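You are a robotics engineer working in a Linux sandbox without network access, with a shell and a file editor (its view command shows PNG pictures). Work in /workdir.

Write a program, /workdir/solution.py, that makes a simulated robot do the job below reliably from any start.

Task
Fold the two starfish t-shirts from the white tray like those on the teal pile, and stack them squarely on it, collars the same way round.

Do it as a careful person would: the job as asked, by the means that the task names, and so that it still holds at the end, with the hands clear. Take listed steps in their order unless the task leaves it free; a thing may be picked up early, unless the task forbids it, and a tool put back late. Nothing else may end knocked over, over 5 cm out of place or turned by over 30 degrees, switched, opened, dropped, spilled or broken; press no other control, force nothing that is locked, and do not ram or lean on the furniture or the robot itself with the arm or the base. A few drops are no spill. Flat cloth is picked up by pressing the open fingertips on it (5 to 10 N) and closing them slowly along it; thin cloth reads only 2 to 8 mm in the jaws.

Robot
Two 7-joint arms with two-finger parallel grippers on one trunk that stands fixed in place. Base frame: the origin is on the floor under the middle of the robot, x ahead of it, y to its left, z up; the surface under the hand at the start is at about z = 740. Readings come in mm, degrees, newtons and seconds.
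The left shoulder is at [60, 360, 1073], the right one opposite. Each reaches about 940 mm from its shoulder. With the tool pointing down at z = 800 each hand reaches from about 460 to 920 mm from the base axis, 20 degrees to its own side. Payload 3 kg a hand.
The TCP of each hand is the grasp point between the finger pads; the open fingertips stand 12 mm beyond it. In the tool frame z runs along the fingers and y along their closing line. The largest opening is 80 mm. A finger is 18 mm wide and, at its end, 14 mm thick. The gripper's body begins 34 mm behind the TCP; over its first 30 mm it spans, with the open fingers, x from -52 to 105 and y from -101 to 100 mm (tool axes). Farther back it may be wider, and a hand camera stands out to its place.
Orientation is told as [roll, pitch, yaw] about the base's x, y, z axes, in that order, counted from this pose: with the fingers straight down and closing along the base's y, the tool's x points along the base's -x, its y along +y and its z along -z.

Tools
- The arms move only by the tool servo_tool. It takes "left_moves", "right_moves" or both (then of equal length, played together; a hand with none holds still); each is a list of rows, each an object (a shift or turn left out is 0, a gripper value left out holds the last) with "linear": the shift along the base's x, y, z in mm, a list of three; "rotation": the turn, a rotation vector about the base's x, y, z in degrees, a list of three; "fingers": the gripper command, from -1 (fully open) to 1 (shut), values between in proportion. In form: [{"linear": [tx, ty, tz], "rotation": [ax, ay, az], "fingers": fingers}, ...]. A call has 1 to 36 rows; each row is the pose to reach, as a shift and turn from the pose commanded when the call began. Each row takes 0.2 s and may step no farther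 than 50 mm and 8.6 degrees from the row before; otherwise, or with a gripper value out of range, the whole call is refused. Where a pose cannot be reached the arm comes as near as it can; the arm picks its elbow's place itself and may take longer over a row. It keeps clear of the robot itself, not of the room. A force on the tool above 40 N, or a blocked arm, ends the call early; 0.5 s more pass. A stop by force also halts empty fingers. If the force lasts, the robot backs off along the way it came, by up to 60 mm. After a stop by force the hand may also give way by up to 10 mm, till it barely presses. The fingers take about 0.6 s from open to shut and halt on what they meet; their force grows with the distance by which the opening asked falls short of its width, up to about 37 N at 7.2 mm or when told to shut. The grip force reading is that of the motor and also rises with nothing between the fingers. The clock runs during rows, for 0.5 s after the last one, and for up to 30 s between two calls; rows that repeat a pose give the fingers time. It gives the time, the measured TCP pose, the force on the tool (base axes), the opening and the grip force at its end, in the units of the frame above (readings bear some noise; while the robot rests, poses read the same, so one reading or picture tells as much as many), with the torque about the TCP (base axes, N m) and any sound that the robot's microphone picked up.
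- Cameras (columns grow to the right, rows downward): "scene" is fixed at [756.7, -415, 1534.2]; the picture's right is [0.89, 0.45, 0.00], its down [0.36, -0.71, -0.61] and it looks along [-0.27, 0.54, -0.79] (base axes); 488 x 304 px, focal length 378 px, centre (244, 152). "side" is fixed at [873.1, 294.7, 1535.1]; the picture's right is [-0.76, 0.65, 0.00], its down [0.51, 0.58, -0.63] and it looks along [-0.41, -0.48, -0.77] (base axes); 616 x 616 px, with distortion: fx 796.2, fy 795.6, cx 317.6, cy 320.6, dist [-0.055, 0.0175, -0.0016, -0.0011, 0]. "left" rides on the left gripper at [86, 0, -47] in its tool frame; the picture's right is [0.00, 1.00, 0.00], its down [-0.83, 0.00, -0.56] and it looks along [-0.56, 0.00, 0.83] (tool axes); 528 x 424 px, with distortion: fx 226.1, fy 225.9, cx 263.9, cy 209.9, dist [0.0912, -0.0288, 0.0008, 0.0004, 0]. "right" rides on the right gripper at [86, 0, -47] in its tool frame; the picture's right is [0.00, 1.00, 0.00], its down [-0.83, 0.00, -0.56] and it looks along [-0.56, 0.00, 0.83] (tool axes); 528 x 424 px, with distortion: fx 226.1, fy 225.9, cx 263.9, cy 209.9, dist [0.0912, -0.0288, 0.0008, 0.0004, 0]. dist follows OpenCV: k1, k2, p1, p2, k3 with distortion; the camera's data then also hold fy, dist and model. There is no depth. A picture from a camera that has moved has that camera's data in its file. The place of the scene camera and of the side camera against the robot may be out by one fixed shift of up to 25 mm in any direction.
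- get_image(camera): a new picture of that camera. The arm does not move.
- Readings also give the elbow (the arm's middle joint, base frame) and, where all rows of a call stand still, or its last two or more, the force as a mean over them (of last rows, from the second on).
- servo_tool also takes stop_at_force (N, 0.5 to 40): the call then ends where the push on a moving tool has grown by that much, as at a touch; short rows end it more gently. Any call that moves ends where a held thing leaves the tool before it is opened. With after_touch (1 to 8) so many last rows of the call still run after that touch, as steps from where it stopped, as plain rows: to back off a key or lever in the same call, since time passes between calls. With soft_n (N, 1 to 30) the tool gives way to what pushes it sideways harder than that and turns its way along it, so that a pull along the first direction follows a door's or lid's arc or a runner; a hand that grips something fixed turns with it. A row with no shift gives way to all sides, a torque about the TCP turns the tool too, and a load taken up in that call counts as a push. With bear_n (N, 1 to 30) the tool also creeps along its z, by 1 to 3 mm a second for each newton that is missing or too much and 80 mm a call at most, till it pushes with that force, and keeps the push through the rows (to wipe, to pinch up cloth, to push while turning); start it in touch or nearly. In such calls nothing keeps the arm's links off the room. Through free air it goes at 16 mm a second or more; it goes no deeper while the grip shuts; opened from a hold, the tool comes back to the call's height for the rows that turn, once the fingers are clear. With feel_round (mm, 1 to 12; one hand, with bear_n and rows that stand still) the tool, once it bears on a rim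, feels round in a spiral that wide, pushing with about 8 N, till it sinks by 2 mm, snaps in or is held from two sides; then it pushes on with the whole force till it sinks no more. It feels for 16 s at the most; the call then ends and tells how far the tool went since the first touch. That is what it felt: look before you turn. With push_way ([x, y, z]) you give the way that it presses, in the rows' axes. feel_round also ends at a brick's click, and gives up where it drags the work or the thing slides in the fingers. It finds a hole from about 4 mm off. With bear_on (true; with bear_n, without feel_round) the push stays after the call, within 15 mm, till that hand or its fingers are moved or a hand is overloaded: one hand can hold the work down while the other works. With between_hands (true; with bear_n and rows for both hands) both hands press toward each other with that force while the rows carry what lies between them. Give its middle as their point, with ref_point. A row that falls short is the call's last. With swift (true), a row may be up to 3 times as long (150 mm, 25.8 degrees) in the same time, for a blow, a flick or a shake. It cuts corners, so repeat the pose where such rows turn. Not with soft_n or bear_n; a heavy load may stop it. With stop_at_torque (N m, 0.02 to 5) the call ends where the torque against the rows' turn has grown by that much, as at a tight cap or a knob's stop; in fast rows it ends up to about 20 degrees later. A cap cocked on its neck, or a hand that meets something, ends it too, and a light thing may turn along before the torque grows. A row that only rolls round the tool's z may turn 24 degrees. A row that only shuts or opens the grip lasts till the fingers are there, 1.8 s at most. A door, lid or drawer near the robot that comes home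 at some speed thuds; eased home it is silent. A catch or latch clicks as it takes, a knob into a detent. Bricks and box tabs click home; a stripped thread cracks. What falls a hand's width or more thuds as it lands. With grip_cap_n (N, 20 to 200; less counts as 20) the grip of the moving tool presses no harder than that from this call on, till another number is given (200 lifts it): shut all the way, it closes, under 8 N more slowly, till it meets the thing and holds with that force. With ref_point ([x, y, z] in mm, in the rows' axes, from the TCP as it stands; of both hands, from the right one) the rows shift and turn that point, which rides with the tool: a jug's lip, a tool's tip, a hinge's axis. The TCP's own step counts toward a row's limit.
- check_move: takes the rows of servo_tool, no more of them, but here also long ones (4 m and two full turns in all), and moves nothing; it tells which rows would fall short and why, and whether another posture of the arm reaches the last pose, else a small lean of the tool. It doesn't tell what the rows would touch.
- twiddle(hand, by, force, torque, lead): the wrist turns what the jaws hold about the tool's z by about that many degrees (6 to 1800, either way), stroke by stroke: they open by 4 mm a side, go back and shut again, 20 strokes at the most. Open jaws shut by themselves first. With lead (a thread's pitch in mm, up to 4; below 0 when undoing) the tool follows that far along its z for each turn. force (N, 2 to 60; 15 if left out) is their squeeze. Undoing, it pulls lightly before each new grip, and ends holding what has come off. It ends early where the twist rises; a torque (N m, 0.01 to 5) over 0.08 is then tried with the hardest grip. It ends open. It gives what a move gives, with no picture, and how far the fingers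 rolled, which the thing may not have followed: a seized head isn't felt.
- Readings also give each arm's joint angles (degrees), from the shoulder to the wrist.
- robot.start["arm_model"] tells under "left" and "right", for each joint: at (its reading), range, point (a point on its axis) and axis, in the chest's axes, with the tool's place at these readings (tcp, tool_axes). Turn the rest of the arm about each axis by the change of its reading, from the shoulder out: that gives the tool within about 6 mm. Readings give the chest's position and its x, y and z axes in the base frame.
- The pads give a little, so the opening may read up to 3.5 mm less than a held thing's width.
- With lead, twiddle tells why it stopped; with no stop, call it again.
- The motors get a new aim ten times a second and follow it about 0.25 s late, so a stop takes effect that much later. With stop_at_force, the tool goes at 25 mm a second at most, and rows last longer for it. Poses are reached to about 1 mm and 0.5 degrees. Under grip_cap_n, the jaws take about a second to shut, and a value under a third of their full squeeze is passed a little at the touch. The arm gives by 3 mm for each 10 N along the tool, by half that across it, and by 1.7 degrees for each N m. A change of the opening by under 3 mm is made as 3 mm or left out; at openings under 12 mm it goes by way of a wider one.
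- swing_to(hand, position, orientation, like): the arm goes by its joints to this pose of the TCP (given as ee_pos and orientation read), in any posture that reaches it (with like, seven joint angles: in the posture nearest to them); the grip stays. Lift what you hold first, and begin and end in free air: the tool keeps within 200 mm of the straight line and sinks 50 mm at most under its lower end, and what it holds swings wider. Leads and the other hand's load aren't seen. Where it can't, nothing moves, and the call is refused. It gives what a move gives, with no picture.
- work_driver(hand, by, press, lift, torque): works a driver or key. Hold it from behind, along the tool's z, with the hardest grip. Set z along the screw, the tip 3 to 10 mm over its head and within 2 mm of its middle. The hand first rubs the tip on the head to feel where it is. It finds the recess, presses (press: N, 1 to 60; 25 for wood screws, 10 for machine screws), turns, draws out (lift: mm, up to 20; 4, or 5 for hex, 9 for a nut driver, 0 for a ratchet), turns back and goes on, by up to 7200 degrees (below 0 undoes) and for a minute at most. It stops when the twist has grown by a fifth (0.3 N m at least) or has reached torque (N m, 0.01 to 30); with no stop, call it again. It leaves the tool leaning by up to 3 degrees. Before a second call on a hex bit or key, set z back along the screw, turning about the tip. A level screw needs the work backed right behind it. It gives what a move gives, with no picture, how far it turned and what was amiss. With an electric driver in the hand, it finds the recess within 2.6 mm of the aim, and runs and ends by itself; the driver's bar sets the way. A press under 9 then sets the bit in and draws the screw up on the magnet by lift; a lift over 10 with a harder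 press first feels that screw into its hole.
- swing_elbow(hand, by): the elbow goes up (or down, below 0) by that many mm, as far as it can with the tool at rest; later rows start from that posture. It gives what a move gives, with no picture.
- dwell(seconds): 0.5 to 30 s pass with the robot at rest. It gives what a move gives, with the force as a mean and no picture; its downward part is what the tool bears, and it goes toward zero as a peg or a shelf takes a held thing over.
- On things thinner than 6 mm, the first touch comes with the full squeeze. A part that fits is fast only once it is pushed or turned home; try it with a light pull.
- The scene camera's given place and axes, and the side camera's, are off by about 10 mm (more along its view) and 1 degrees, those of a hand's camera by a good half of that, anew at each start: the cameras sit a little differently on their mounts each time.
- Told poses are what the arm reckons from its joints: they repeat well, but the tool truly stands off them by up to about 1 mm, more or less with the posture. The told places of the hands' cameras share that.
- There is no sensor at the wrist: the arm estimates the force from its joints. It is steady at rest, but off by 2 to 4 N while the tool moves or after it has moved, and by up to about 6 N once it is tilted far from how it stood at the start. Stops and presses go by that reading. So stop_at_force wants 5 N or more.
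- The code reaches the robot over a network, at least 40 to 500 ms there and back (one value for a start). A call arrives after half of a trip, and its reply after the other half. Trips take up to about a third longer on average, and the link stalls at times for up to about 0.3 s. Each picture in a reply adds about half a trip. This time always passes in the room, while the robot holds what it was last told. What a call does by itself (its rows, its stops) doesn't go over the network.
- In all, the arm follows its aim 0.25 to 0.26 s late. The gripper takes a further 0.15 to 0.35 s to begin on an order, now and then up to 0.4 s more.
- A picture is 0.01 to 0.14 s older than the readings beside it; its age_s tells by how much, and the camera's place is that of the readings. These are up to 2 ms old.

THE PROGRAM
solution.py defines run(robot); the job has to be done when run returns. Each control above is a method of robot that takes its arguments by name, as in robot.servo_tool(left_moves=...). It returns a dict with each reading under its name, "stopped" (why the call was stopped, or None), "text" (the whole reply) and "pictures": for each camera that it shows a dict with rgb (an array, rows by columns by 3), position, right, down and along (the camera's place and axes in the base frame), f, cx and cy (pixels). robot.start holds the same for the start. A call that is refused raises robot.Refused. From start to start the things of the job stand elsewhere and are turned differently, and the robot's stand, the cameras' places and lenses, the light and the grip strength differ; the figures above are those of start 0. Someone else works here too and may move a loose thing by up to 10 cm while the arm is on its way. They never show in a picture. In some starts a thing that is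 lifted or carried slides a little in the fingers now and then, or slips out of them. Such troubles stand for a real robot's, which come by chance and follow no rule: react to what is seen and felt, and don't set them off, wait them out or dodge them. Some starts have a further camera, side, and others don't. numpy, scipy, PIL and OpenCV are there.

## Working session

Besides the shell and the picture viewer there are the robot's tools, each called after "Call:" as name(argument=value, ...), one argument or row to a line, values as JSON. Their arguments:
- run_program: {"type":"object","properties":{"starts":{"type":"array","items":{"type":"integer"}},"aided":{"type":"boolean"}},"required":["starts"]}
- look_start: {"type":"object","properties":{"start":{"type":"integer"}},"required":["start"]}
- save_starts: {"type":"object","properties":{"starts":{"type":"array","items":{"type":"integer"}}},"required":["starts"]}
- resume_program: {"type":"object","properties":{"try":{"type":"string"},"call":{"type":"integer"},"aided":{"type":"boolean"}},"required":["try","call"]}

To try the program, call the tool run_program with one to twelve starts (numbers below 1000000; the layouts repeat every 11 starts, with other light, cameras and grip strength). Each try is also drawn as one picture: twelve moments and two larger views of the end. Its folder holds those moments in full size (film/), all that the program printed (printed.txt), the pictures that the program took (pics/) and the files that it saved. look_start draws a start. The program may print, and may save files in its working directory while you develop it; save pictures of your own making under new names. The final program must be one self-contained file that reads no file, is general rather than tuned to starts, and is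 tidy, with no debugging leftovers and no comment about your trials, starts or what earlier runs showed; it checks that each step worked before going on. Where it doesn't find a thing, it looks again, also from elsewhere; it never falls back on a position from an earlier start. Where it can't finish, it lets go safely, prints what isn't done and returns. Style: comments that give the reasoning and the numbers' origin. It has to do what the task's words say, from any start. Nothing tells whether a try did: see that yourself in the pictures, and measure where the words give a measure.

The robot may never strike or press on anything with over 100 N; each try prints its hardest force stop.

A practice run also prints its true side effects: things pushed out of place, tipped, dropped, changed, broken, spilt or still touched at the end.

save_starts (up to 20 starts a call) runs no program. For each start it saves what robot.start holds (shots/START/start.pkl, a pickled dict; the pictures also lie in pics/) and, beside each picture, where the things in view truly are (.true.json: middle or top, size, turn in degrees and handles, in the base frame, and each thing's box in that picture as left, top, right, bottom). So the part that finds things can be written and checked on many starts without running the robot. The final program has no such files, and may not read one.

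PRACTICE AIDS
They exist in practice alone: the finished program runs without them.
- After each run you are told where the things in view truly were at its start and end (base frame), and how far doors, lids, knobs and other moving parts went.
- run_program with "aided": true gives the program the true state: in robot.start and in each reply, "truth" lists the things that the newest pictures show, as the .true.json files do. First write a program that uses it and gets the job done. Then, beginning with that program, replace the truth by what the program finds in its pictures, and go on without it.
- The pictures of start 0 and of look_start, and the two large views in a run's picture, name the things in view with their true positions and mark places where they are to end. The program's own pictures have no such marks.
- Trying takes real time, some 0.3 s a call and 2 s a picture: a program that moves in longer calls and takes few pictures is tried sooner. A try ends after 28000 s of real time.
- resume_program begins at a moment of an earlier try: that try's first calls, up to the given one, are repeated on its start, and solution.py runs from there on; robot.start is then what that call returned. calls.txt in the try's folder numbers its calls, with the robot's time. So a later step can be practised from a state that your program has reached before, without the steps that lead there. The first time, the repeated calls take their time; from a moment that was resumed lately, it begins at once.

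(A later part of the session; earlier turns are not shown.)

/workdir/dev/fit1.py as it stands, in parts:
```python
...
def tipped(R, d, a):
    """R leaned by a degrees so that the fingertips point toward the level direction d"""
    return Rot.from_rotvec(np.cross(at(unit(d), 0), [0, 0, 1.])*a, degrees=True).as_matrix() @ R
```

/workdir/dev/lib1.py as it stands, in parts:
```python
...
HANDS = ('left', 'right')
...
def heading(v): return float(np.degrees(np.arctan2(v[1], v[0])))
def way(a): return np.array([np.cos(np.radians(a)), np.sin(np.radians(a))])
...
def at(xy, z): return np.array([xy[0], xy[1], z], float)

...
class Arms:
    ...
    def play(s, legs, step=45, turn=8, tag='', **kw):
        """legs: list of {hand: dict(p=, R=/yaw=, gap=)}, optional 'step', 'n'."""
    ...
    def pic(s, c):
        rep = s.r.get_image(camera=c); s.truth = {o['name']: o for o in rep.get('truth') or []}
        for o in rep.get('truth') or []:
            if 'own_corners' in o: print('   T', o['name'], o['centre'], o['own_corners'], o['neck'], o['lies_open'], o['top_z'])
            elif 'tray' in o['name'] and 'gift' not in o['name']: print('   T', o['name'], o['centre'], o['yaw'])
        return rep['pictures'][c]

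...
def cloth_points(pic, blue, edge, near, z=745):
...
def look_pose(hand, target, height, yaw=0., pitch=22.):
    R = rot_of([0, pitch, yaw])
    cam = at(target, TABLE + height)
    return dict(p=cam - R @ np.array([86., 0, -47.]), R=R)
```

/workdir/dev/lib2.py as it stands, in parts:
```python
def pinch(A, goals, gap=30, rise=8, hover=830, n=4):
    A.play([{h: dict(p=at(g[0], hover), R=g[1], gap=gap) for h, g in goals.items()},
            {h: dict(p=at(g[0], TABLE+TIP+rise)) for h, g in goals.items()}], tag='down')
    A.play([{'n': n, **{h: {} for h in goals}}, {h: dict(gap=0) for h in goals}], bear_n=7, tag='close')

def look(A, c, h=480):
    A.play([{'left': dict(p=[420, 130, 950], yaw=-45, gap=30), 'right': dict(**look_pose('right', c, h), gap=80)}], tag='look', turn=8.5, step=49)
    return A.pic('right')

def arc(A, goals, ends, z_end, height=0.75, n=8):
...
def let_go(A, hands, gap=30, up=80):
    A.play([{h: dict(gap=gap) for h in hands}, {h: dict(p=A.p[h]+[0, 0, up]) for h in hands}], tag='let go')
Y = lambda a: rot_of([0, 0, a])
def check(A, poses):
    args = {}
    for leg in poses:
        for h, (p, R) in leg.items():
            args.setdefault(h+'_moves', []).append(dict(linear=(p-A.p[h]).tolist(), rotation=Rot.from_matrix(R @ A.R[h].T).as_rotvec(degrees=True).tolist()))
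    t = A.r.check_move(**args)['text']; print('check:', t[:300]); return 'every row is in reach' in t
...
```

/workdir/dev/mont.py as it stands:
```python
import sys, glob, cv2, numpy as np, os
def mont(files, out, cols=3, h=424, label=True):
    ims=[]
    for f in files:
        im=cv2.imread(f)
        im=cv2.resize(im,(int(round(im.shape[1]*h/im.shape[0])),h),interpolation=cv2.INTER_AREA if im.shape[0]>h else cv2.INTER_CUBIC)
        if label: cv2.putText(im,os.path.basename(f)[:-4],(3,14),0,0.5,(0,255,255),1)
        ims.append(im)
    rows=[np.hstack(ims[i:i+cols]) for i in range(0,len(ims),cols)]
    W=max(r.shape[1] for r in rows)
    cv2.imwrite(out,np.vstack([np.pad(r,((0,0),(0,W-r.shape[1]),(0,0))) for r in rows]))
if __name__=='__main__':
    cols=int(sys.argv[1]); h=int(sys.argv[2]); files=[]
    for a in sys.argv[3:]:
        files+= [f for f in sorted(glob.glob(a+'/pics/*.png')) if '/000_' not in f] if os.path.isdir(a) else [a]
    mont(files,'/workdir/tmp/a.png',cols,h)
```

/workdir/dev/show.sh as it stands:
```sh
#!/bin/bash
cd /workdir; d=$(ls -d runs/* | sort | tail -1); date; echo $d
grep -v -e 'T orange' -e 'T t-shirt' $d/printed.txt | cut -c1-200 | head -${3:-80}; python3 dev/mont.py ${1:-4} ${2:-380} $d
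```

View /workdir/tmp/a.png

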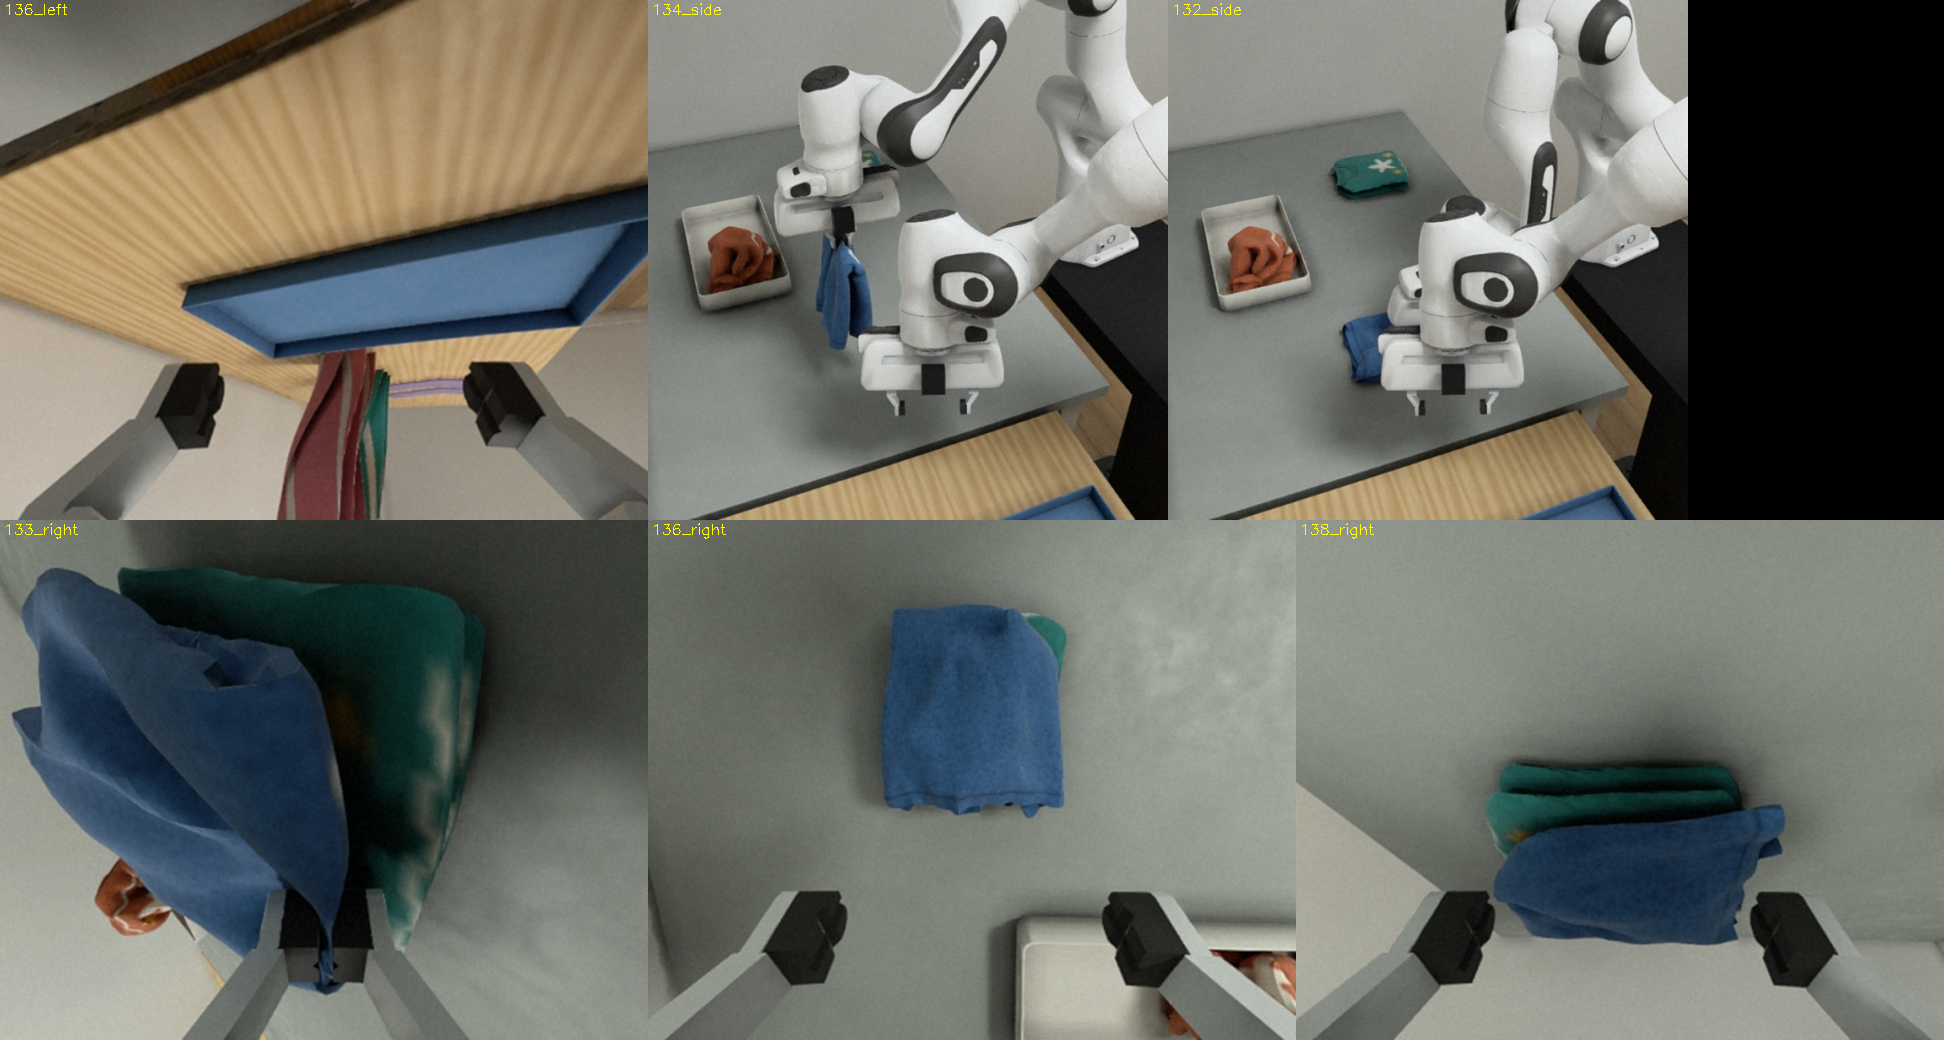

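```bash
cd /workdir; cat > dev/exp9.py <<'E'
def run(robot):
    A = Arms(robot); edge = 50; th = -3.; u = way(th); v = way(th+90); c = np.array([510., -195.])
    P = cloth_points(robot.start['pictures']['right'], True, edge, c, 748)
    S, T = (P - c) @ u, (P - c) @ v
    top, hem = S.max(), S.min()
    m = np.abs(S - top + 50) < 8; lo, hi = T[m].min(), T[m].max()
    m = np.abs(S - hem - 25) < 8; mid = (T[m].min() + T[m].max())/2
    print('strip', top, hem, lo, hi, mid)
    G, ends = {}, {}
    for h, s in (('left', 1), ('right', -1)):
        x = (lo + hi)/2 + s*61
        e = S[np.abs(T - x) < 6].max() - 16
        G[h] = c + x*v + e*u; ends[h] = c + (mid + s*61)*v + (hem + top - e + 4)*u
    print(G, ends)
    for tl in (14, 17, 20, 23):
        goals = {h: (G[h], tipped(Y(th - 90*s), -s*v, tl)) for h, s in (('left', 1), ('right', -1))}
        pre = {h: (at(goals[h][0] + s*25*v, 850), goals[h][1]) for h, s in (('left', 1), ('right', -1))}
        if check(A, [pre, {h: (at(G[h], 830), goals[h][1]) for h in HANDS}, {h: (at(G[h], 756), goals[h][1]) for h in HANDS},
                     {h: (at((G[h]+ends[h])/2, 870), goals[h][1]) for h in HANDS}, {h: (at(ends[h], 778), goals[h][1]) for h in HANDS}]): break
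    print('tilt', tl)
    A.play([{h: dict(p=pre[h][0], R=pre[h][1], gap=38) for h in HANDS}], tag='pre')
    pinch(A, goals, gap=38, rise=14, n=6)
    A.pic('side'); A.pic('left')
    arc(A, goals, ends, 776, n=12, height=0.6)
    A.pic('side')
    let_go(A, HANDS, gap=38)
    A.play([{'left': dict(p=[400, 60, 900], yaw=-70)}], tag='off')
    look(A, [420, -200], 350)
    A.play([{'right': look_pose('right', [420, -400], 140, 90, -15)}], tag='look')
    A.pic('right')
E
cat dev/lib1.py dev/fit1.py dev/lib2.py dev/exp9.py > solution.py; python3 -c "import solution"
```

```text
(no output)
```

Call:
resume_program(
  try="009_start5",
  call=80,
  aided=true,
)

```text
start 5: the program ran to its end; ended at 239 s after 14 calls; force stops 0; side effects: none; picture: runs/014_start5/film.png
truly, at the start (base frame, mm): orange t-shirt middle [391.0, -185.0, 780.0], its own corners (two of the hem, then the upper outer ends) [[460.0, -137.0, 751.0], [380.0, -153.0, 746.0], [299.0, -148.0, 746.0], [449.0, -246.0, 751.0]], the middle of its top edge [329.0, -248.0, 755.0], 19% lying open; blue t-shirt middle [780.0, -72.0, 770.0], its own corners (two of the hem, then the upper outer ends) [[827.0, -49.0, 742.0], [815.0, -109.0, 741.0], [794.0, -151.0, 741.0], [749.0, -42.0, 741.0]], the middle of its top edge [794.0, -129.0, 768.0], 20% lying open; blue gift tray middle [608.0, 340.0, 755.0], turned -90.0 degrees; t-shirt tray middle [469.0, -148.0, 762.0], turned -69.0 degrees
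truly, at the end (base frame, mm): orange t-shirt middle [793.0, -523.0, 780.0], its own corners (two of the hem, then the upper outer ends) [[814.0, -605.0, 751.0], [827.0, -524.0, 746.0], [860.0, -449.0, 747.0], [714.0, -557.0, 751.0]], the middle of its top edge [755.0, -443.0, 755.0], 19% lying open; blue t-shirt middle [412.0, -194.0, 752.0], its own corners (two of the hem, then the upper outer ends) [[336.0, -220.0, 749.0], [337.0, -155.0, 748.0], [392.0, -240.0, 753.0], [381.0, -146.0, 749.0]], the middle of its top edge [309.0, -187.0, 749.0], 27% lying open; blue gift tray middle [608.0, 340.0, 755.0], turned -90.0 degrees
ge t-shirt [793.0, -523.0, 780.0] [[814.0, -605.0, 751.0], [827.0, -524.0, 746.0], [860.0, -449.0, 747.0], [714.0, -557.0, 751.0]] [755.0, -443.0, 755.0] 0.19 860.0
   T blue t-shirt [533.0, -201.0, 747.0] [[337.0, -218.0, 756.0], [337.0, -162.0, 758.0], [622.0, -243.0, 756.0], [627.0, -172.0, 763.0]] [692.0, -206.0, 745.0] 0.47 770.0
   T t-shirt tray [800.0, -609.0, 762.0] -180.0
   T orange t-shirt [793.0, -523.0, 780.0] [[814.0, -605.0, 751.0], [827.0, -524.0, 746.0], [860.0, -449.0, 747.0], [714.0, -557.0, 751.0]] [755.0, -443.0, 755.0] 0.19 860.0
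   T blue t-shirt [533.0, -201.0, 747.0] [[337.0, -218.0, 756.0], [337.0, -162.0, 758.0], [622.0, -243.0, 756.0], [627.0, -172.0, 763.0]] [692.0, -206.0, 745.0] 0.47 770.0
   T t-shirt tray [800.0, -609.0, 762.0] -180.0
arc        n=12 t=227.3 dt=3.7 real=67 | l [337.5, -130.0, 772.7] err=3 F=[0.5, 0.1, 0.4] gap=3.0 | r [341.5, -252.7, 771.9] err=4 F=[-1.4, 1.6, 0.8] gap=3.5 
   T orange t-shirt [793.0, -523.0, 780.0] [[814.0, -605.0, 751.0], [827.0, -524.0, 746.0], [860.0, -449.0, 747.0], [714.0, -557.0, 751.0]] [755.0, -443.0, 755.0] 0.19 860.0
   T blue t-shirt [411.0, -194.0, 752.0] [[335.0, -219.0, 749.0], [336.0, -155.0, 745.0], [390.0, -240.0, 752.0], [381.0, -146.0, 748.0]] [346.0, -186.0, 760.0] 0.25 772.0
let go     n=3 t=230.3 dt=3.0 real=39 | l [337.7, -130.1, 851.8] err=1 F=[-0.6, 0.9, 0.8] gap=38.0 | r [342.2, -252.8, 851.0] err=1 F=[-0.4, 2.9, -0.3] gap=37.4 
off        n=5 t=232.0 dt=1.7 real=2 | l [400.0, 60.3, 899.4] err=1 F=[-0.8, -2.0, -1.8] gap=38.0 
look       n=11 t=235.0 dt=3.0 real=4 | l [420.5, 129.8, 949.7] err=1 F=[-0.7, -1.0, 0.0] gap=30.0 | r [482.1, -199.9, 1014.4] err=0 F=[1.1, -0.4, 1.5] gap=79.7 
   T orange t-shirt [793.0, -523.0, 780.0] [[814.0, -605.0, 751.0], [827.0, -524.0, 746.0], [860.0, -449.0, 747.0], [714.0, -557.0, 751.0]] [755.0, -443.0, 755.0] 0.19 860.0
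   T blue t-shirt [412.0, -194.0, 752.0] [[336.0, -220.0, 749.0], [337.0, -155.0, 748.0], [392.0, -240.0, 753.0], [381.0, -146.0, 749.0]] [309.0, -187.0, 749.0] 0.27 780.0
look       n=12 t=238.5 dt=3.5 real=4 | r [419.2, -305.3, 857.3] err=1 F=[-2.8, 1.0, -0.4] gap=79.7 
   T orange t-shirt [793.0, -523.0, 780.0] [[814.0, -605.0, 751.0], [827.0, -524.0, 746.0], [860.0, -449.0, 747.0], [714.0, -557.0, 751.0]] [755.0, -443.0, 755.0] 0.19 860.0
   T blue t-shirt [412.0, -194.0, 752.0] [[336.0, -220.0, 749.0], [337.0, -155.0, 748.0], [392.0, -240.0, 753.0], [381.0, -146.0, 749.0]] [309.0, -187.0, 749.0] 0.27 780.0
```

```bash
cd /workdir; bash dev/show.sh 3 500
```

```text
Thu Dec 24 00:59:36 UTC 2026
runs/014_start5
strip 195.89688941290257 -198.07801411055166 -79.2397199121781 68.66212314398472 -5.059602291011011
{'left': array([ 690.2579387 , -148.65926161]), 'right': array([ 671.77584893, -269.85808254])} {'left': array([ 337.40183711, -129.93734628]), 'right': array([ 343.11395356, -252.40413183])}
check: every row is in reach
tilt 14
pre        n=12 t=218.4 dt=4.3 real=5 | l [691.4, -123.1, 850.2] err=1 F=[-2.1, -0.7, -2.3] gap=37.6 | r [670.7, -293.2, 851.3] err=2 F=[0.8, 2.7, -0.3] gap=37.9 
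down       n=3 t=220.5 dt=2.1 real=20 | l [690.4, -148.8, 766.4] err=0 F=[0.0, 0.4, 0.5] gap=37.6 | r [671.1, -271.2, 765.5] err=2 F=[-2.0, 0.7, -2.0] gap=37.9 
close      n=7 t=223.6 dt=3.1 real=43 | l [689.9, -151.9, 758.6] err=8 F=[-1.6, 0.4, 6.9] gap=3.1 | r [672.2, -268.0, 758.0] err=8 F=[-2.5, 3.6, 8.1] gap=3.7 
   T blue t-shirt [533.0, -201.0, 747.0] [[337.0, -218.0, 756.0], [337.0, -162.0, 758.0], [622.0, -243.0, 756.0], [627.0, -172.0, 763.0]] [692.0, -206.0, 745.0] 0.47 770.0
   T blue t-shirt [533.0, -201.0, 747.0] [[337.0, -218.0, 756.0], [337.0, -162.0, 758.0], [622.0, -243.0, 756.0], [627.0, -172.0, 763.0]] [692.0, -206.0, 745.0] 0.47 770.0
arc        n=12 t=227.3 dt=3.7 real=67 | l [337.5, -130.0, 772.7] err=3 F=[0.5, 0.1, 0.4] gap=3.0 | r [341.5, -252.7, 771.9] err=4 F=[-1.4, 1.6, 0.8] gap=3.5 
   T blue t-shirt [411.0, -194.0, 752.0] [[335.0, -219.0, 749.0], [336.0, -155.0, 745.0], [390.0, -240.0, 752.0], [381.0, -146.0, 748.0]] [346.0, -186.0, 760.0] 0.25 772.0
let go     n=3 t=230.3 dt=3.0 real=39 | l [337.7, -130.1, 851.8] err=1 F=[-0.6, 0.9, 0.8] gap=38.0 | r [342.2, -252.8, 851.0] err=1 F=[-0.4, 2.9, -0.3] gap=37.4 
off        n=5 t=232.0 dt=1.7 real=2 | l [400.0, 60.3, 899.4] err=1 F=[-0.8, -2.0, -1.8] gap=38.0 
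look       n=11 t=235.0 dt=3.0 real=4 | l [420.5, 129.8, 949.7] err=1 F=[-0.7, -1.0, 0.0] gap=30.0 | r [482.1, -199.9, 1014.4] err=0 F=[1.1, -0.4, 1.5] gap=79.7 
   T blue t-shirt [412.0, -194.0, 752.0] [[336.0, -220.0, 749.0], [337.0, -155.0, 748.0], [392.0, -240.0, 753.0], [381.0, -146.0, 749.0]] [309.0, -187.0, 749.0] 0.27 780.0
look       n=12 t=238.5 dt=3.5 real=4 | r [419.2, -305.3, 857.3] err=1 F=[-2.8, 1.0, -0.4] gap=79.7 
   T blue t-shirt [412.0, -194.0, 752.0] [[336.0, -220.0, 749.0], [337.0, -155.0, 748.0], [392.0, -240.0, 753.0], [381.0, -146.0, 749.0]] [309.0, -187.0, 749.0] 0.27 780.0
```

View /workdir/tmp/a.png

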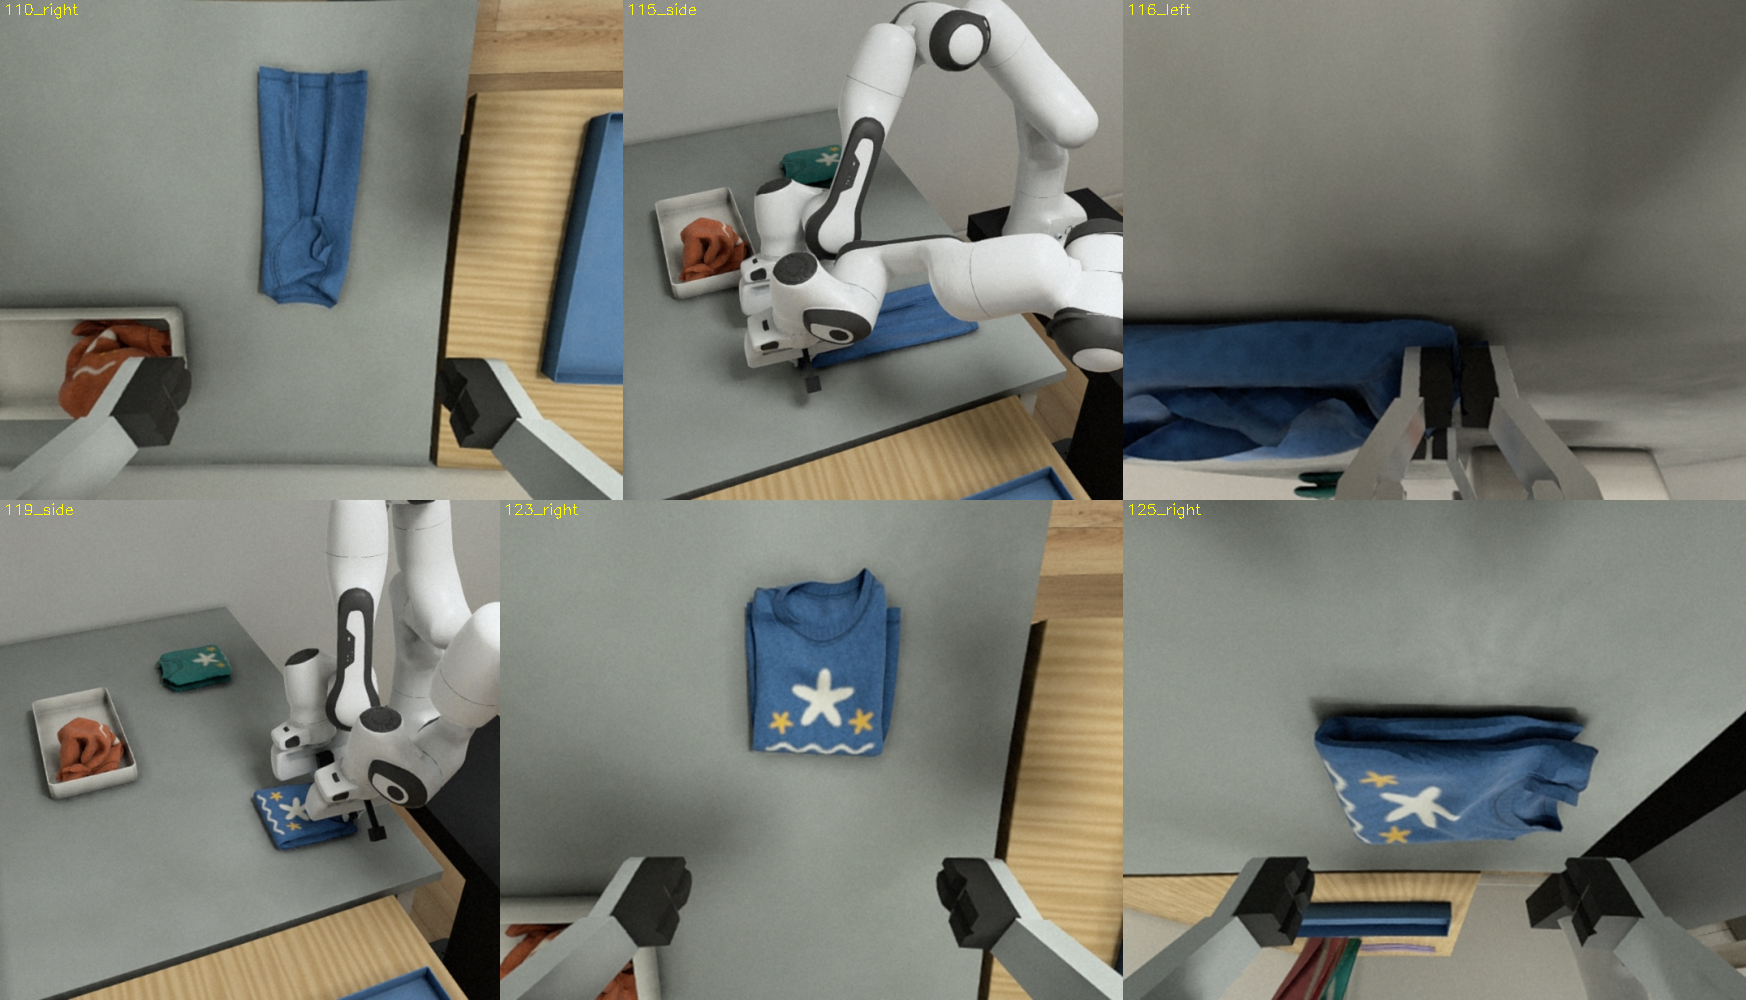

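```bash
cd /workdir; tail -5 runs/014_start5/calls.txt; cat > dev/exp10.py <<'E'
GAP, INSIDE, TILT = 46, 36, 12
def run(robot):
    A = Arms(robot); edge = 50; th = 178.; u = way(th); v = way(th+90); c = np.array([420., -195.])
    P = cloth_points(robot.start['pictures']['right'], True, edge, c, 752)
    S, T = (P - c) @ u, (P - c) @ v
    m = S < S.min() + 50; mid = (np.percentile(T[m], 1) + np.percentile(T[m], 99))/2; m = np.abs(T - mid) < 20
    fold, top = S[m].min(), S.max(); print(fold, top, mid)
    yaw = th - 90; R = tipped(Y(yaw), u, TILT)
    g = c + mid*v + (fold + INSIDE - GAP/2 - 12*np.sin(np.radians(TILT)))*u
    A.play([{'right': dict(p=at(g, 850), R=R, gap=GAP)}], tag='pre')
    pinch(A, {'right': (g, R)}, gap=GAP, rise=16, hover=850, n=7)
    pc, ph = np.array([457., -842.]), -4.; d = way(ph); y1 = ph - 90
    f = pc + 100*d
    glide2(A, 'right', [(0, A.p['right'], yaw, TILT), (.4, at(g + [5, -5], 815), yaw - 5, 25), (.8, at(g + [20, -50], 895), yaw - 25, 30), (1.2, at(g + [45, -170], 950), yaw - 55, 30),
        (1.6, at(g + [70, -330], 970), yaw - 90, 30), (2.0, at(g + [85, -490], 975), yaw - 125, 30), (2.4, at(f + [20, 50], 975), y1 + 25, 30), (2.8, at(f, 965), y1 + 3, 30),
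        (3.2, at(pc + 60*d, 935), y1, 35), (3.8, at(pc - 20*d, 875), y1, 40), (4.4, at(pc - 72*d, 825), y1, 42), (4.8, at(pc - 86*d, 808), y1, 42)])
    A.pic('right')
    A.play([{'right': dict(gap=45)}, {'right': dict(p=A.p['right'] + at(-50*d, 60))}], tag='let go')
    A.play([{'right': dict(**look_pose('right', pc, 330), gap=80)}], tag='look')
    A.pic('right')
    A.play([{'right': look_pose('right', pc + [0, 230], 140, 90, -15)}], tag='look')
    A.pic('right')
E
cat >> dev/lib2.py <<'E'
def glide2(A, h, keys, tag='glide'):
    T = [k[0] for k in keys]; f = PchipInterpolator(T, np.array([[*k[1], k[2], k[3]] for k in keys]))
    legs = []
    for t in np.arange(0.2, T[-1] + .01, .2):
        x = f(t); legs.append({h: dict(p=x[:3], R=tipped(Y(x[3]), way(x[3] + 90), x[4]))})
    return A.play(legs, step=149, turn=25, swift=True, tag=tag)
E
sed -i "s/if 'own_corners' in o: print/if 'own_corners' in o and 'blue' in o['name']: print/; s/elif 'tray' in o\['name'\] and 'gift' not in o\['name'\]: print.*/elif 'teal' in o['name']: print('   T', o)/" dev/lib1.py
cat dev/lib1.py dev/fit1.py dev/lib2.py dev/exp10.py > solution.py; python3 -c "import solution"
```

```text
90 232.0 s servo_tool
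91 235.0 s servo_tool
92 235.2 s get_image
93 238.5 s servo_tool
94 238.7 s get_image
```

Call:
resume_program(
  try="014_start5",
  call=92,
  aided=true,
)

```text
start 5: the program ran to its end; ended at 259 s after 10 calls; force stops 0; side effects: none; picture: runs/015_start5/film.png
truly, at the start (base frame, mm): orange t-shirt middle [391.0, -185.0, 780.0], its own corners (two of the hem, then the upper outer ends) [[460.0, -137.0, 751.0], [380.0, -153.0, 746.0], [299.0, -148.0, 746.0], [449.0, -246.0, 751.0]], the middle of its top edge [329.0, -248.0, 755.0], 19% lying open; blue t-shirt middle [780.0, -72.0, 770.0], its own corners (two of the hem, then the upper outer ends) [[827.0, -49.0, 742.0], [815.0, -109.0, 741.0], [794.0, -151.0, 741.0], [749.0, -42.0, 741.0]], the middle of its top edge [794.0, -129.0, 768.0], 20% lying open; blue gift tray middle [608.0, 340.0, 755.0], turned -90.0 degrees; t-shirt tray middle [469.0, -148.0, 762.0], turned -69.0 degrees
truly, at the end (base frame, mm): orange t-shirt middle [793.0, -523.0, 780.0], its own corners (two of the hem, then the upper outer ends) [[814.0, -605.0, 751.0], [827.0, -524.0, 746.0], [860.0, -449.0, 747.0], [714.0, -557.0, 751.0]], the middle of its top edge [755.0, -443.0, 755.0], 19% lying open; blue t-shirt middle [449.0, -847.0, 801.0], its own corners (two of the hem, then the upper outer ends) [[545.0, -796.0, 791.0], [534.0, -893.0, 793.0], [473.0, -799.0, 800.0], [492.0, -895.0, 795.0]], the middle of its top edge [539.0, -869.0, 800.0], 22% lying open; folded teal t-shirt middle [456.0, -842.0, 770.0], turned -94.0 degrees; folded teal t-shirt middle [458.0, -840.0, 750.0], turned -95.0 degrees; blue gift tray middle [608.0, 340.0, 755.0], turned -90.0 degrees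; t-shirt tray middle [800.0, -609.0, 762.0], turned -180.0 degrees
-73.64082572909058 127.77291752963863 -5.127041779909831
pre        n=12 t=238.6 dt=3.4 real=4 | r [483.6, -191.6, 850.0] err=1 F=[-1.7, -0.7, 0.8] gap=45.7 
down       n=3 t=239.9 dt=1.3 real=4 | r [482.2, -192.3, 768.8] err=1 F=[-1.7, 1.8, 2.5] gap=45.7 
close      n=8 t=243.7 dt=3.8 real=48 | r [480.3, -192.1, 756.4] err=13 F=[1.0, 2.0, 7.8] gap=5.4 
glide      n=24 t=249.2 dt=5.5 real=87 | r [370.0, -836.8, 806.7] err=2 F=[-1.7, 3.7, 2.0] gap=4.0 
   T blue t-shirt [447.0, -847.0, 800.0] [[544.0, -792.0, 800.0], [534.0, -892.0, 795.0], [470.0, -799.0, 804.0], [491.0, -893.0, 796.0]] [537.0, -867.0, 803.0] 0.21 835.0
   T {'name': 'folded teal t-shirt', 'centre': [456.0, -842.0, 770.0], 'size': [180.0, 199.0, 20.0], 'yaw': -94.0, 'tilt': 0, 'foot_top_z': [760.0, 781.0]}
   T {'name': 'folded teal t-shirt', 'centre': [458.0, -840.0, 750.0], 'size': [180.0, 199.0, 20.0], 'yaw': -95.0, 'tilt': 0, 'foot_top_z': [737.0, 762.0]}
let go     n=3 t=251.6 dt=2.4 real=28 | r [320.7, -833.1, 866.3] err=1 F=[-3.9, 4.0, -1.0] gap=45.4 
look       n=14 t=255.1 dt=3.5 real=7 | r [518.5, -842.5, 995.0] err=1 F=[-1.1, 2.3, 1.0] gap=80.0 
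   T blue t-shirt [449.0, -847.0, 801.0] [[545.0, -796.0, 791.0], [534.0, -893.0, 793.0], [473.0, -799.0, 800.0], [492.0, -895.0, 795.0]] [539.0, -869.0, 800.0] 0.22 826.0
   T {'name': 'folded teal t-shirt', 'centre': [456.0, -842.0, 770.0], 'size': [180.0, 199.0, 20.0], 'yaw': -94.0, 'tilt': 0, 'foot_top_z': [760.0, 781.0]}
   T {'name': 'folded teal t-shirt', 'centre': [458.0, -840.0, 750.0], 'size': [180.0, 199.0, 20.0], 'yaw': -95.0, 'tilt': 0, 'foot_top_z': [737.0, 762.0]}
look       n=13 t=258.8 dt=3.7 real=4 | r [457.0, -516.0, 856.0] err=1 F=[-0.2, 2.1, -0.6] gap=80.0 
   T blue t-shirt [449.0, -847.0, 801.0] [[545.0, -796.0, 791.0], [534.0, -893.0, 793.0], [473.0, -799.0, 800.0], [492.0, -895.0, 795.0]] [539.0, -869.0, 800.0] 0.22 826.0
   T {'name': 'folded teal t-shirt', 'centre': [456.0, -842.0, 770.0], 'size': [180.0, 199.0, 20.0], 'yaw': -94.0, 'tilt': 0, 'foot_top_z': [760.0, 781.0]}
   T {'name': 'folded teal t-shirt', 'centre': [458.0, -840.0, 750.0], 'size': [180.0, 199.0, 20.0], 'yaw': -95.0, 'tilt': 0, 'foot_top_z': [737.0, 762.0]}
```

```bash
cd /workdir; bash dev/show.sh 4 400 0
```

```text
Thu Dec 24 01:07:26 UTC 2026
runs/015_start5
```

View /workdir/tmp/a.png

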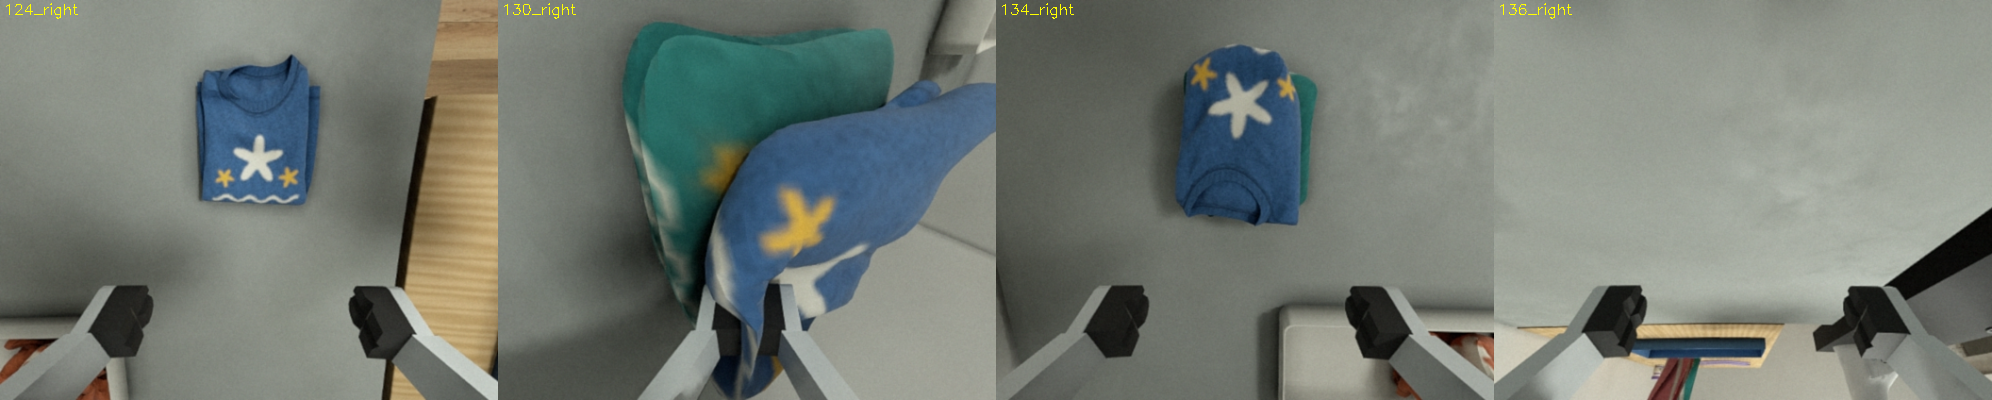

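```bash
cd /workdir; cat > dev/exp10.py <<'E'
GAP, INSIDE, TILT = 44, 34, 12
def run(robot):
    A = Arms(robot); edge = 50; th = 178.; u = way(th); v = way(th+90); c = np.array([420., -195.])
    fold, mid = -87., -5.
    yaw = th - 90; R = tipped(Y(yaw), u, TILT)
    g = c + mid*v + (fold + INSIDE - GAP/2 - 12*np.sin(np.radians(TILT)))*u
    A.play([{'right': dict(p=at(g, 850), R=R, gap=GAP)}], tag='pre')
    pinch(A, {'right': (g, R)}, gap=GAP, rise=16, hover=850, n=6)
    A.pic('right')
    pc, ph = np.array([457., -842.]), -4.; d = way(ph); y1 = ph - 90
    f = pc + 100*d
    glide2(A, 'right', [(0, A.p['right'], yaw, TILT), (.4, at(g + [0, -5], 815), yaw - 5, 5), (.8, at(g + [5, -40], 895), yaw - 25, 0), (1.2, at(g + [25, -160], 955), yaw - 55, 0),
        (1.6, at(g + [50, -330], 980), yaw - 90, 0), (2.0, at(g + [65, -490], 985), yaw - 125, 0), (2.4, at(f + [10, 50], 985), y1 + 25, 0), (2.8, at(f, 972), y1 + 3, 0),
        (3.2, at(pc + 60*d, 938), y1, 0), (3.8, at(pc - 15*d, 875), y1, 0), (4.4, at(pc - 62*d, 825), y1, 5), (4.8, at(pc - 76*d, 806), y1, 12)])
    A.pic('right')
    A.play([{'right': dict(gap=45)}, {'right': dict(p=A.p['right'] + at(-30*d, 60))}], tag='let go')
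    A.play([{'right': dict(**look_pose('right', pc, 330), gap=80)}], tag='look')
    A.pic('right')
    A.play([{'right': look_pose('right', pc + [0, 200], 160, -90, -10)}], tag='look')
    A.pic('right')
E
cat dev/lib1.py dev/fit1.py dev/lib2.py dev/exp10.py > solution.py; python3 -c "import solution"
```

```text
(no output)
```

Call:
resume_program(
  try="014_start5",
  call=92,
  aided=true,
)

```text
start 5: the program ran to its end; ended at 258 s after 11 calls; force stops 0; side effects: none; picture: runs/016_start5/film.png
truly, at the start (base frame, mm): orange t-shirt middle [391.0, -185.0, 780.0], its own corners (two of the hem, then the upper outer ends) [[460.0, -137.0, 751.0], [380.0, -153.0, 746.0], [299.0, -148.0, 746.0], [449.0, -246.0, 751.0]], the middle of its top edge [329.0, -248.0, 755.0], 19% lying open; blue t-shirt middle [780.0, -72.0, 770.0], its own corners (two of the hem, then the upper outer ends) [[827.0, -49.0, 742.0], [815.0, -109.0, 741.0], [794.0, -151.0, 741.0], [749.0, -42.0, 741.0]], the middle of its top edge [794.0, -129.0, 768.0], 20% lying open; blue gift tray middle [608.0, 340.0, 755.0], turned -90.0 degrees; t-shirt tray middle [469.0, -148.0, 762.0], turned -69.0 degrees
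truly, at the end (base frame, mm): orange t-shirt middle [793.0, -523.0, 780.0], its own corners (two of the hem, then the upper outer ends) [[814.0, -605.0, 751.0], [827.0, -524.0, 746.0], [860.0, -449.0, 747.0], [714.0, -557.0, 751.0]], the middle of its top edge [755.0, -443.0, 755.0], 19% lying open; blue t-shirt middle [479.0, -845.0, 801.0], its own corners (two of the hem, then the upper outer ends) [[528.0, -755.0, 777.0], [529.0, -856.0, 787.0], [553.0, -839.0, 783.0], [531.0, -872.0, 782.0]], the middle of its top edge [555.0, -885.0, 785.0], 24% lying open; folded teal t-shirt middle [456.0, -842.0, 770.0], turned -94.0 degrees; folded teal t-shirt middle [458.0, -840.0, 750.0], turned -95.0 degrees; blue gift tray middle [608.0, 340.0, 755.0], turned -90.0 degrees; t-shirt tray middle [800.0, -609.0, 762.0], turned -180.0 degrees
pre        n=12 t=238.5 dt=3.3 real=3 | r [497.4, -192.4, 850.7] err=1 F=[-1.7, 0.1, 0.5] gap=43.7 
down       n=3 t=239.8 dt=1.3 real=4 | r [497.3, -192.1, 767.5] err=1 F=[-2.4, 2.5, 1.6] gap=43.7 
close      n=7 t=243.0 dt=3.2 real=33 | r [495.1, -193.2, 757.0] err=11 F=[-2.2, 0.2, 7.3] gap=3.6 
   T blue t-shirt [416.0, -194.0, 751.0] [[337.0, -221.0, 749.0], [339.0, -155.0, 749.0], [398.0, -241.0, 753.0], [383.0, -146.0, 749.0]] [313.0, -187.0, 746.0] 0.27 779.0
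glide      n=24 t=248.8 dt=5.8 real=68 | r [381.1, -836.2, 804.4] err=2 F=[-0.7, 2.5, 2.7] gap=3.6 
   T blue t-shirt [475.0, -845.0, 801.0] [[529.0, -755.0, 778.0], [526.0, -855.0, 790.0], [549.0, -837.0, 784.0], [528.0, -872.0, 784.0]] [551.0, -884.0, 786.0] 0.23 833.0
   T {'name': 'folded teal t-shirt', 'centre': [456.0, -842.0, 770.0], 'size': [180.0, 199.0, 20.0], 'yaw': -94.0, 'tilt': 0, 'foot_top_z': [760.0, 781.0]}
   T {'name': 'folded teal t-shirt', 'centre': [458.0, -840.0, 750.0], 'size': [180.0, 199.0, 20.0], 'yaw': -95.0, 'tilt': 0, 'foot_top_z': [737.0, 762.0]}
let go     n=3 t=250.9 dt=2.1 real=21 | r [351.5, -835.0, 863.3] err=1 F=[-0.7, 2.1, 0.1] gap=44.8 
look       n=13 t=254.2 dt=3.3 real=5 | r [518.5, -841.8, 994.9] err=1 F=[-2.0, 0.6, 1.3] gap=79.7 
   T blue t-shirt [479.0, -845.0, 801.0] [[528.0, -755.0, 777.0], [529.0, -856.0, 787.0], [553.0, -839.0, 783.0], [531.0, -872.0, 782.0]] [555.0, -885.0, 785.0] 0.24 829.0
   T {'name': 'folded teal t-shirt', 'centre': [456.0, -842.0, 770.0], 'size': [180.0, 199.0, 20.0], 'yaw': -94.0, 'tilt': 0, 'foot_top_z': [760.0, 781.0]}
   T {'name': 'folded teal t-shirt', 'centre': [458.0, -840.0, 750.0], 'size': [180.0, 199.0, 20.0], 'yaw': -95.0, 'tilt': 0, 'foot_top_z': [737.0, 762.0]}
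look       n=12 t=257.6 dt=3.4 real=4 | r [457.3, -734.4, 869.0] err=1 F=[0.1, 3.2, 1.6] gap=79.7 
   T blue t-shirt [479.0, -845.0, 801.0] [[528.0, -755.0, 777.0], [529.0, -856.0, 787.0], [553.0, -839.0, 783.0], [531.0, -872.0, 782.0]] [555.0, -885.0, 785.0] 0.24 829.0
   T {'name': 'folded teal t-shirt', 'centre': [456.0, -842.0, 770.0], 'size': [180.0, 199.0, 20.0], 'yaw': -94.0, 'tilt': 0, 'foot_top_z': [760.0, 781.0]}
   T {'name': 'folded teal t-shirt', 'centre': [458.0, -840.0, 750.0], 'size': [180.0, 199.0, 20.0], 'yaw': -95.0, 'tilt': 0, 'foot_top_z': [737.0, 762.0]}
```

```bash
cd /workdir; bash dev/show.sh 3 500 0
```

```text
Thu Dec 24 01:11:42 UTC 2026
runs/016_start5
```

View /workdir/tmp/a.png

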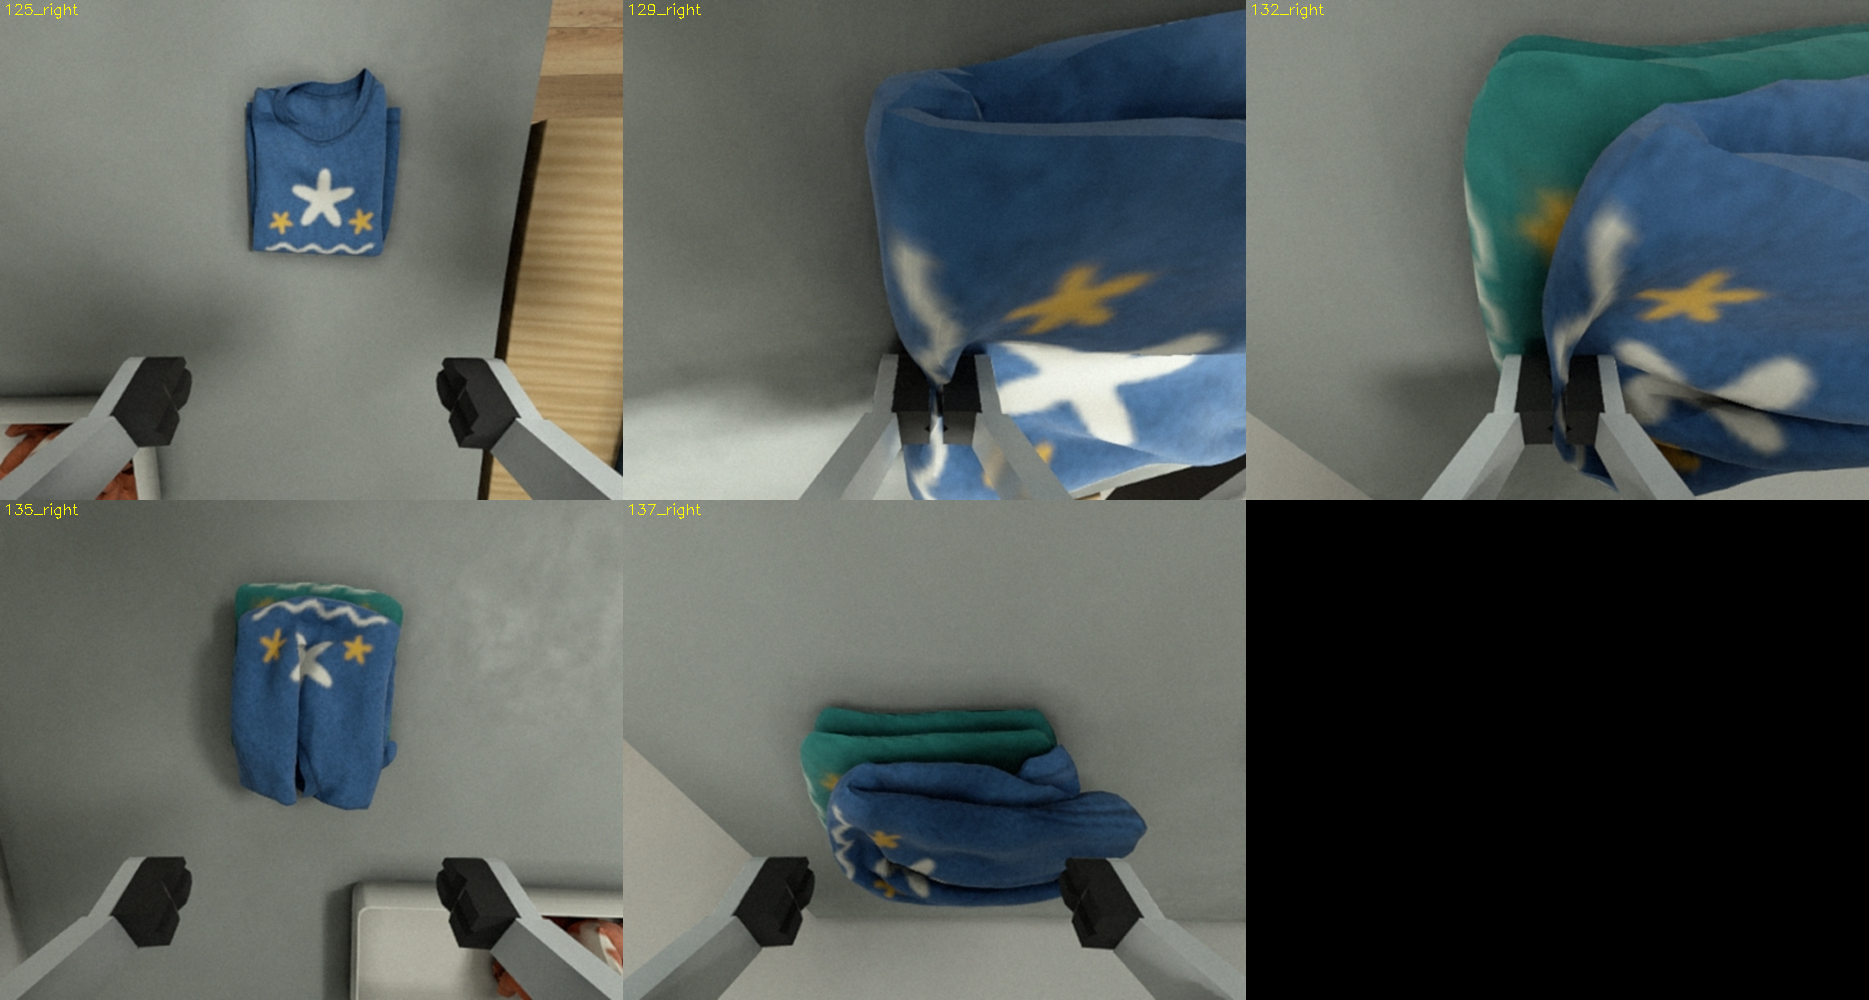

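```bash
cd /workdir; cat > dev/exp11.py <<'E'
GAP, INSIDE, TILT = 44, 34, 12
def run(robot):
    A = Arms(robot); edge = 50; th = 178.; u = way(th); v = way(th+90); c = np.array([420., -195.])
    A.play([{'right': dict(p=[707, -704, 900], yaw=-90, gap=40)}, {'right': dict(p=[707, -704, 772])}, {'n': 4, 'right': dict(gap=0)},
            {'right': dict(p=[842, -640, 773])}, {'n': 3, 'right': dict(gap=40)}, {'right': dict(p=[820, -640, 900])}], tag='tray')
    fold, mid = -87., -5.
    yaw = th - 90; R = tipped(Y(yaw), u, TILT)
    g = c + mid*v + (fold + INSIDE - GAP/2 - 12*np.sin(np.radians(TILT)))*u
    A.play([{'right': dict(p=at(g, 880), R=R, gap=GAP)}], tag='pre')
    pinch(A, {'right': (g, R)}, gap=GAP, rise=16, hover=850, n=6)
    pc, ph = np.array([457., -842.]), -4.; d = way(ph); y1 = ph - 90
    Lt = 130; P0 = g + Lt*u; P1 = pc + 270*d; a = heading(P1 - P0)
    keys = []; t = 0
    def key(P, hd, z, dt, tilt=TILT):
        nonlocal t; t += dt; keys.append((t, at(P + Lt*way(hd), z), hd + 90, tilt))
    key(P0, -2, 757, 0)
    key(P0, -2 + (a+2)/3, 764, .5); key(P0, -2 + (a+2)*2/3, 764, .4); key(P0 + .03*(P1-P0), a, 764, .4)
    key(P0 + .5*(P1-P0), a, 764, 1.6); key(P0 + .97*(P1-P0), a, 764, 1.6)
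    for k in (1, 2, 3, 4): key(P1, a + (ph - 180 - a)*k/4, 764, .5)
    glide2(A, 'right', keys, 'drag')
    A.pic('right'); A.pic('side')
    glide2(A, 'right', [(0, A.p['right'], y1, TILT), (.4, at(pc + 135*d, 810), y1, 15), (.8, at(pc + 115*d, 850), y1, 20), (1.4, at(pc + 50*d, 850), y1, 20), (2.0, at(pc - 20*d, 830), y1, 20), (2.6, at(pc - 70*d, 808), y1, 15), (3.0, at(pc - 86*d, 803), y1, 12)], 'climb')
    A.pic('right')
    A.play([{'right': dict(gap=45)}, {'right': dict(p=A.p['right'] + at(-30*d, 60))}], tag='let go')
    A.play([{'right': dict(**look_pose('right', pc, 330), gap=80)}], tag='look')
    A.pic('right')
    A.play([{'right': look_pose('right', pc + [0, 200], 160, -90, -10)}], tag='look')
    A.pic('right')
E
cat dev/lib1.py dev/fit1.py dev/lib2.py dev/exp11.py > solution.py; python3 -c "import solution"
```

```text
(no output)
```

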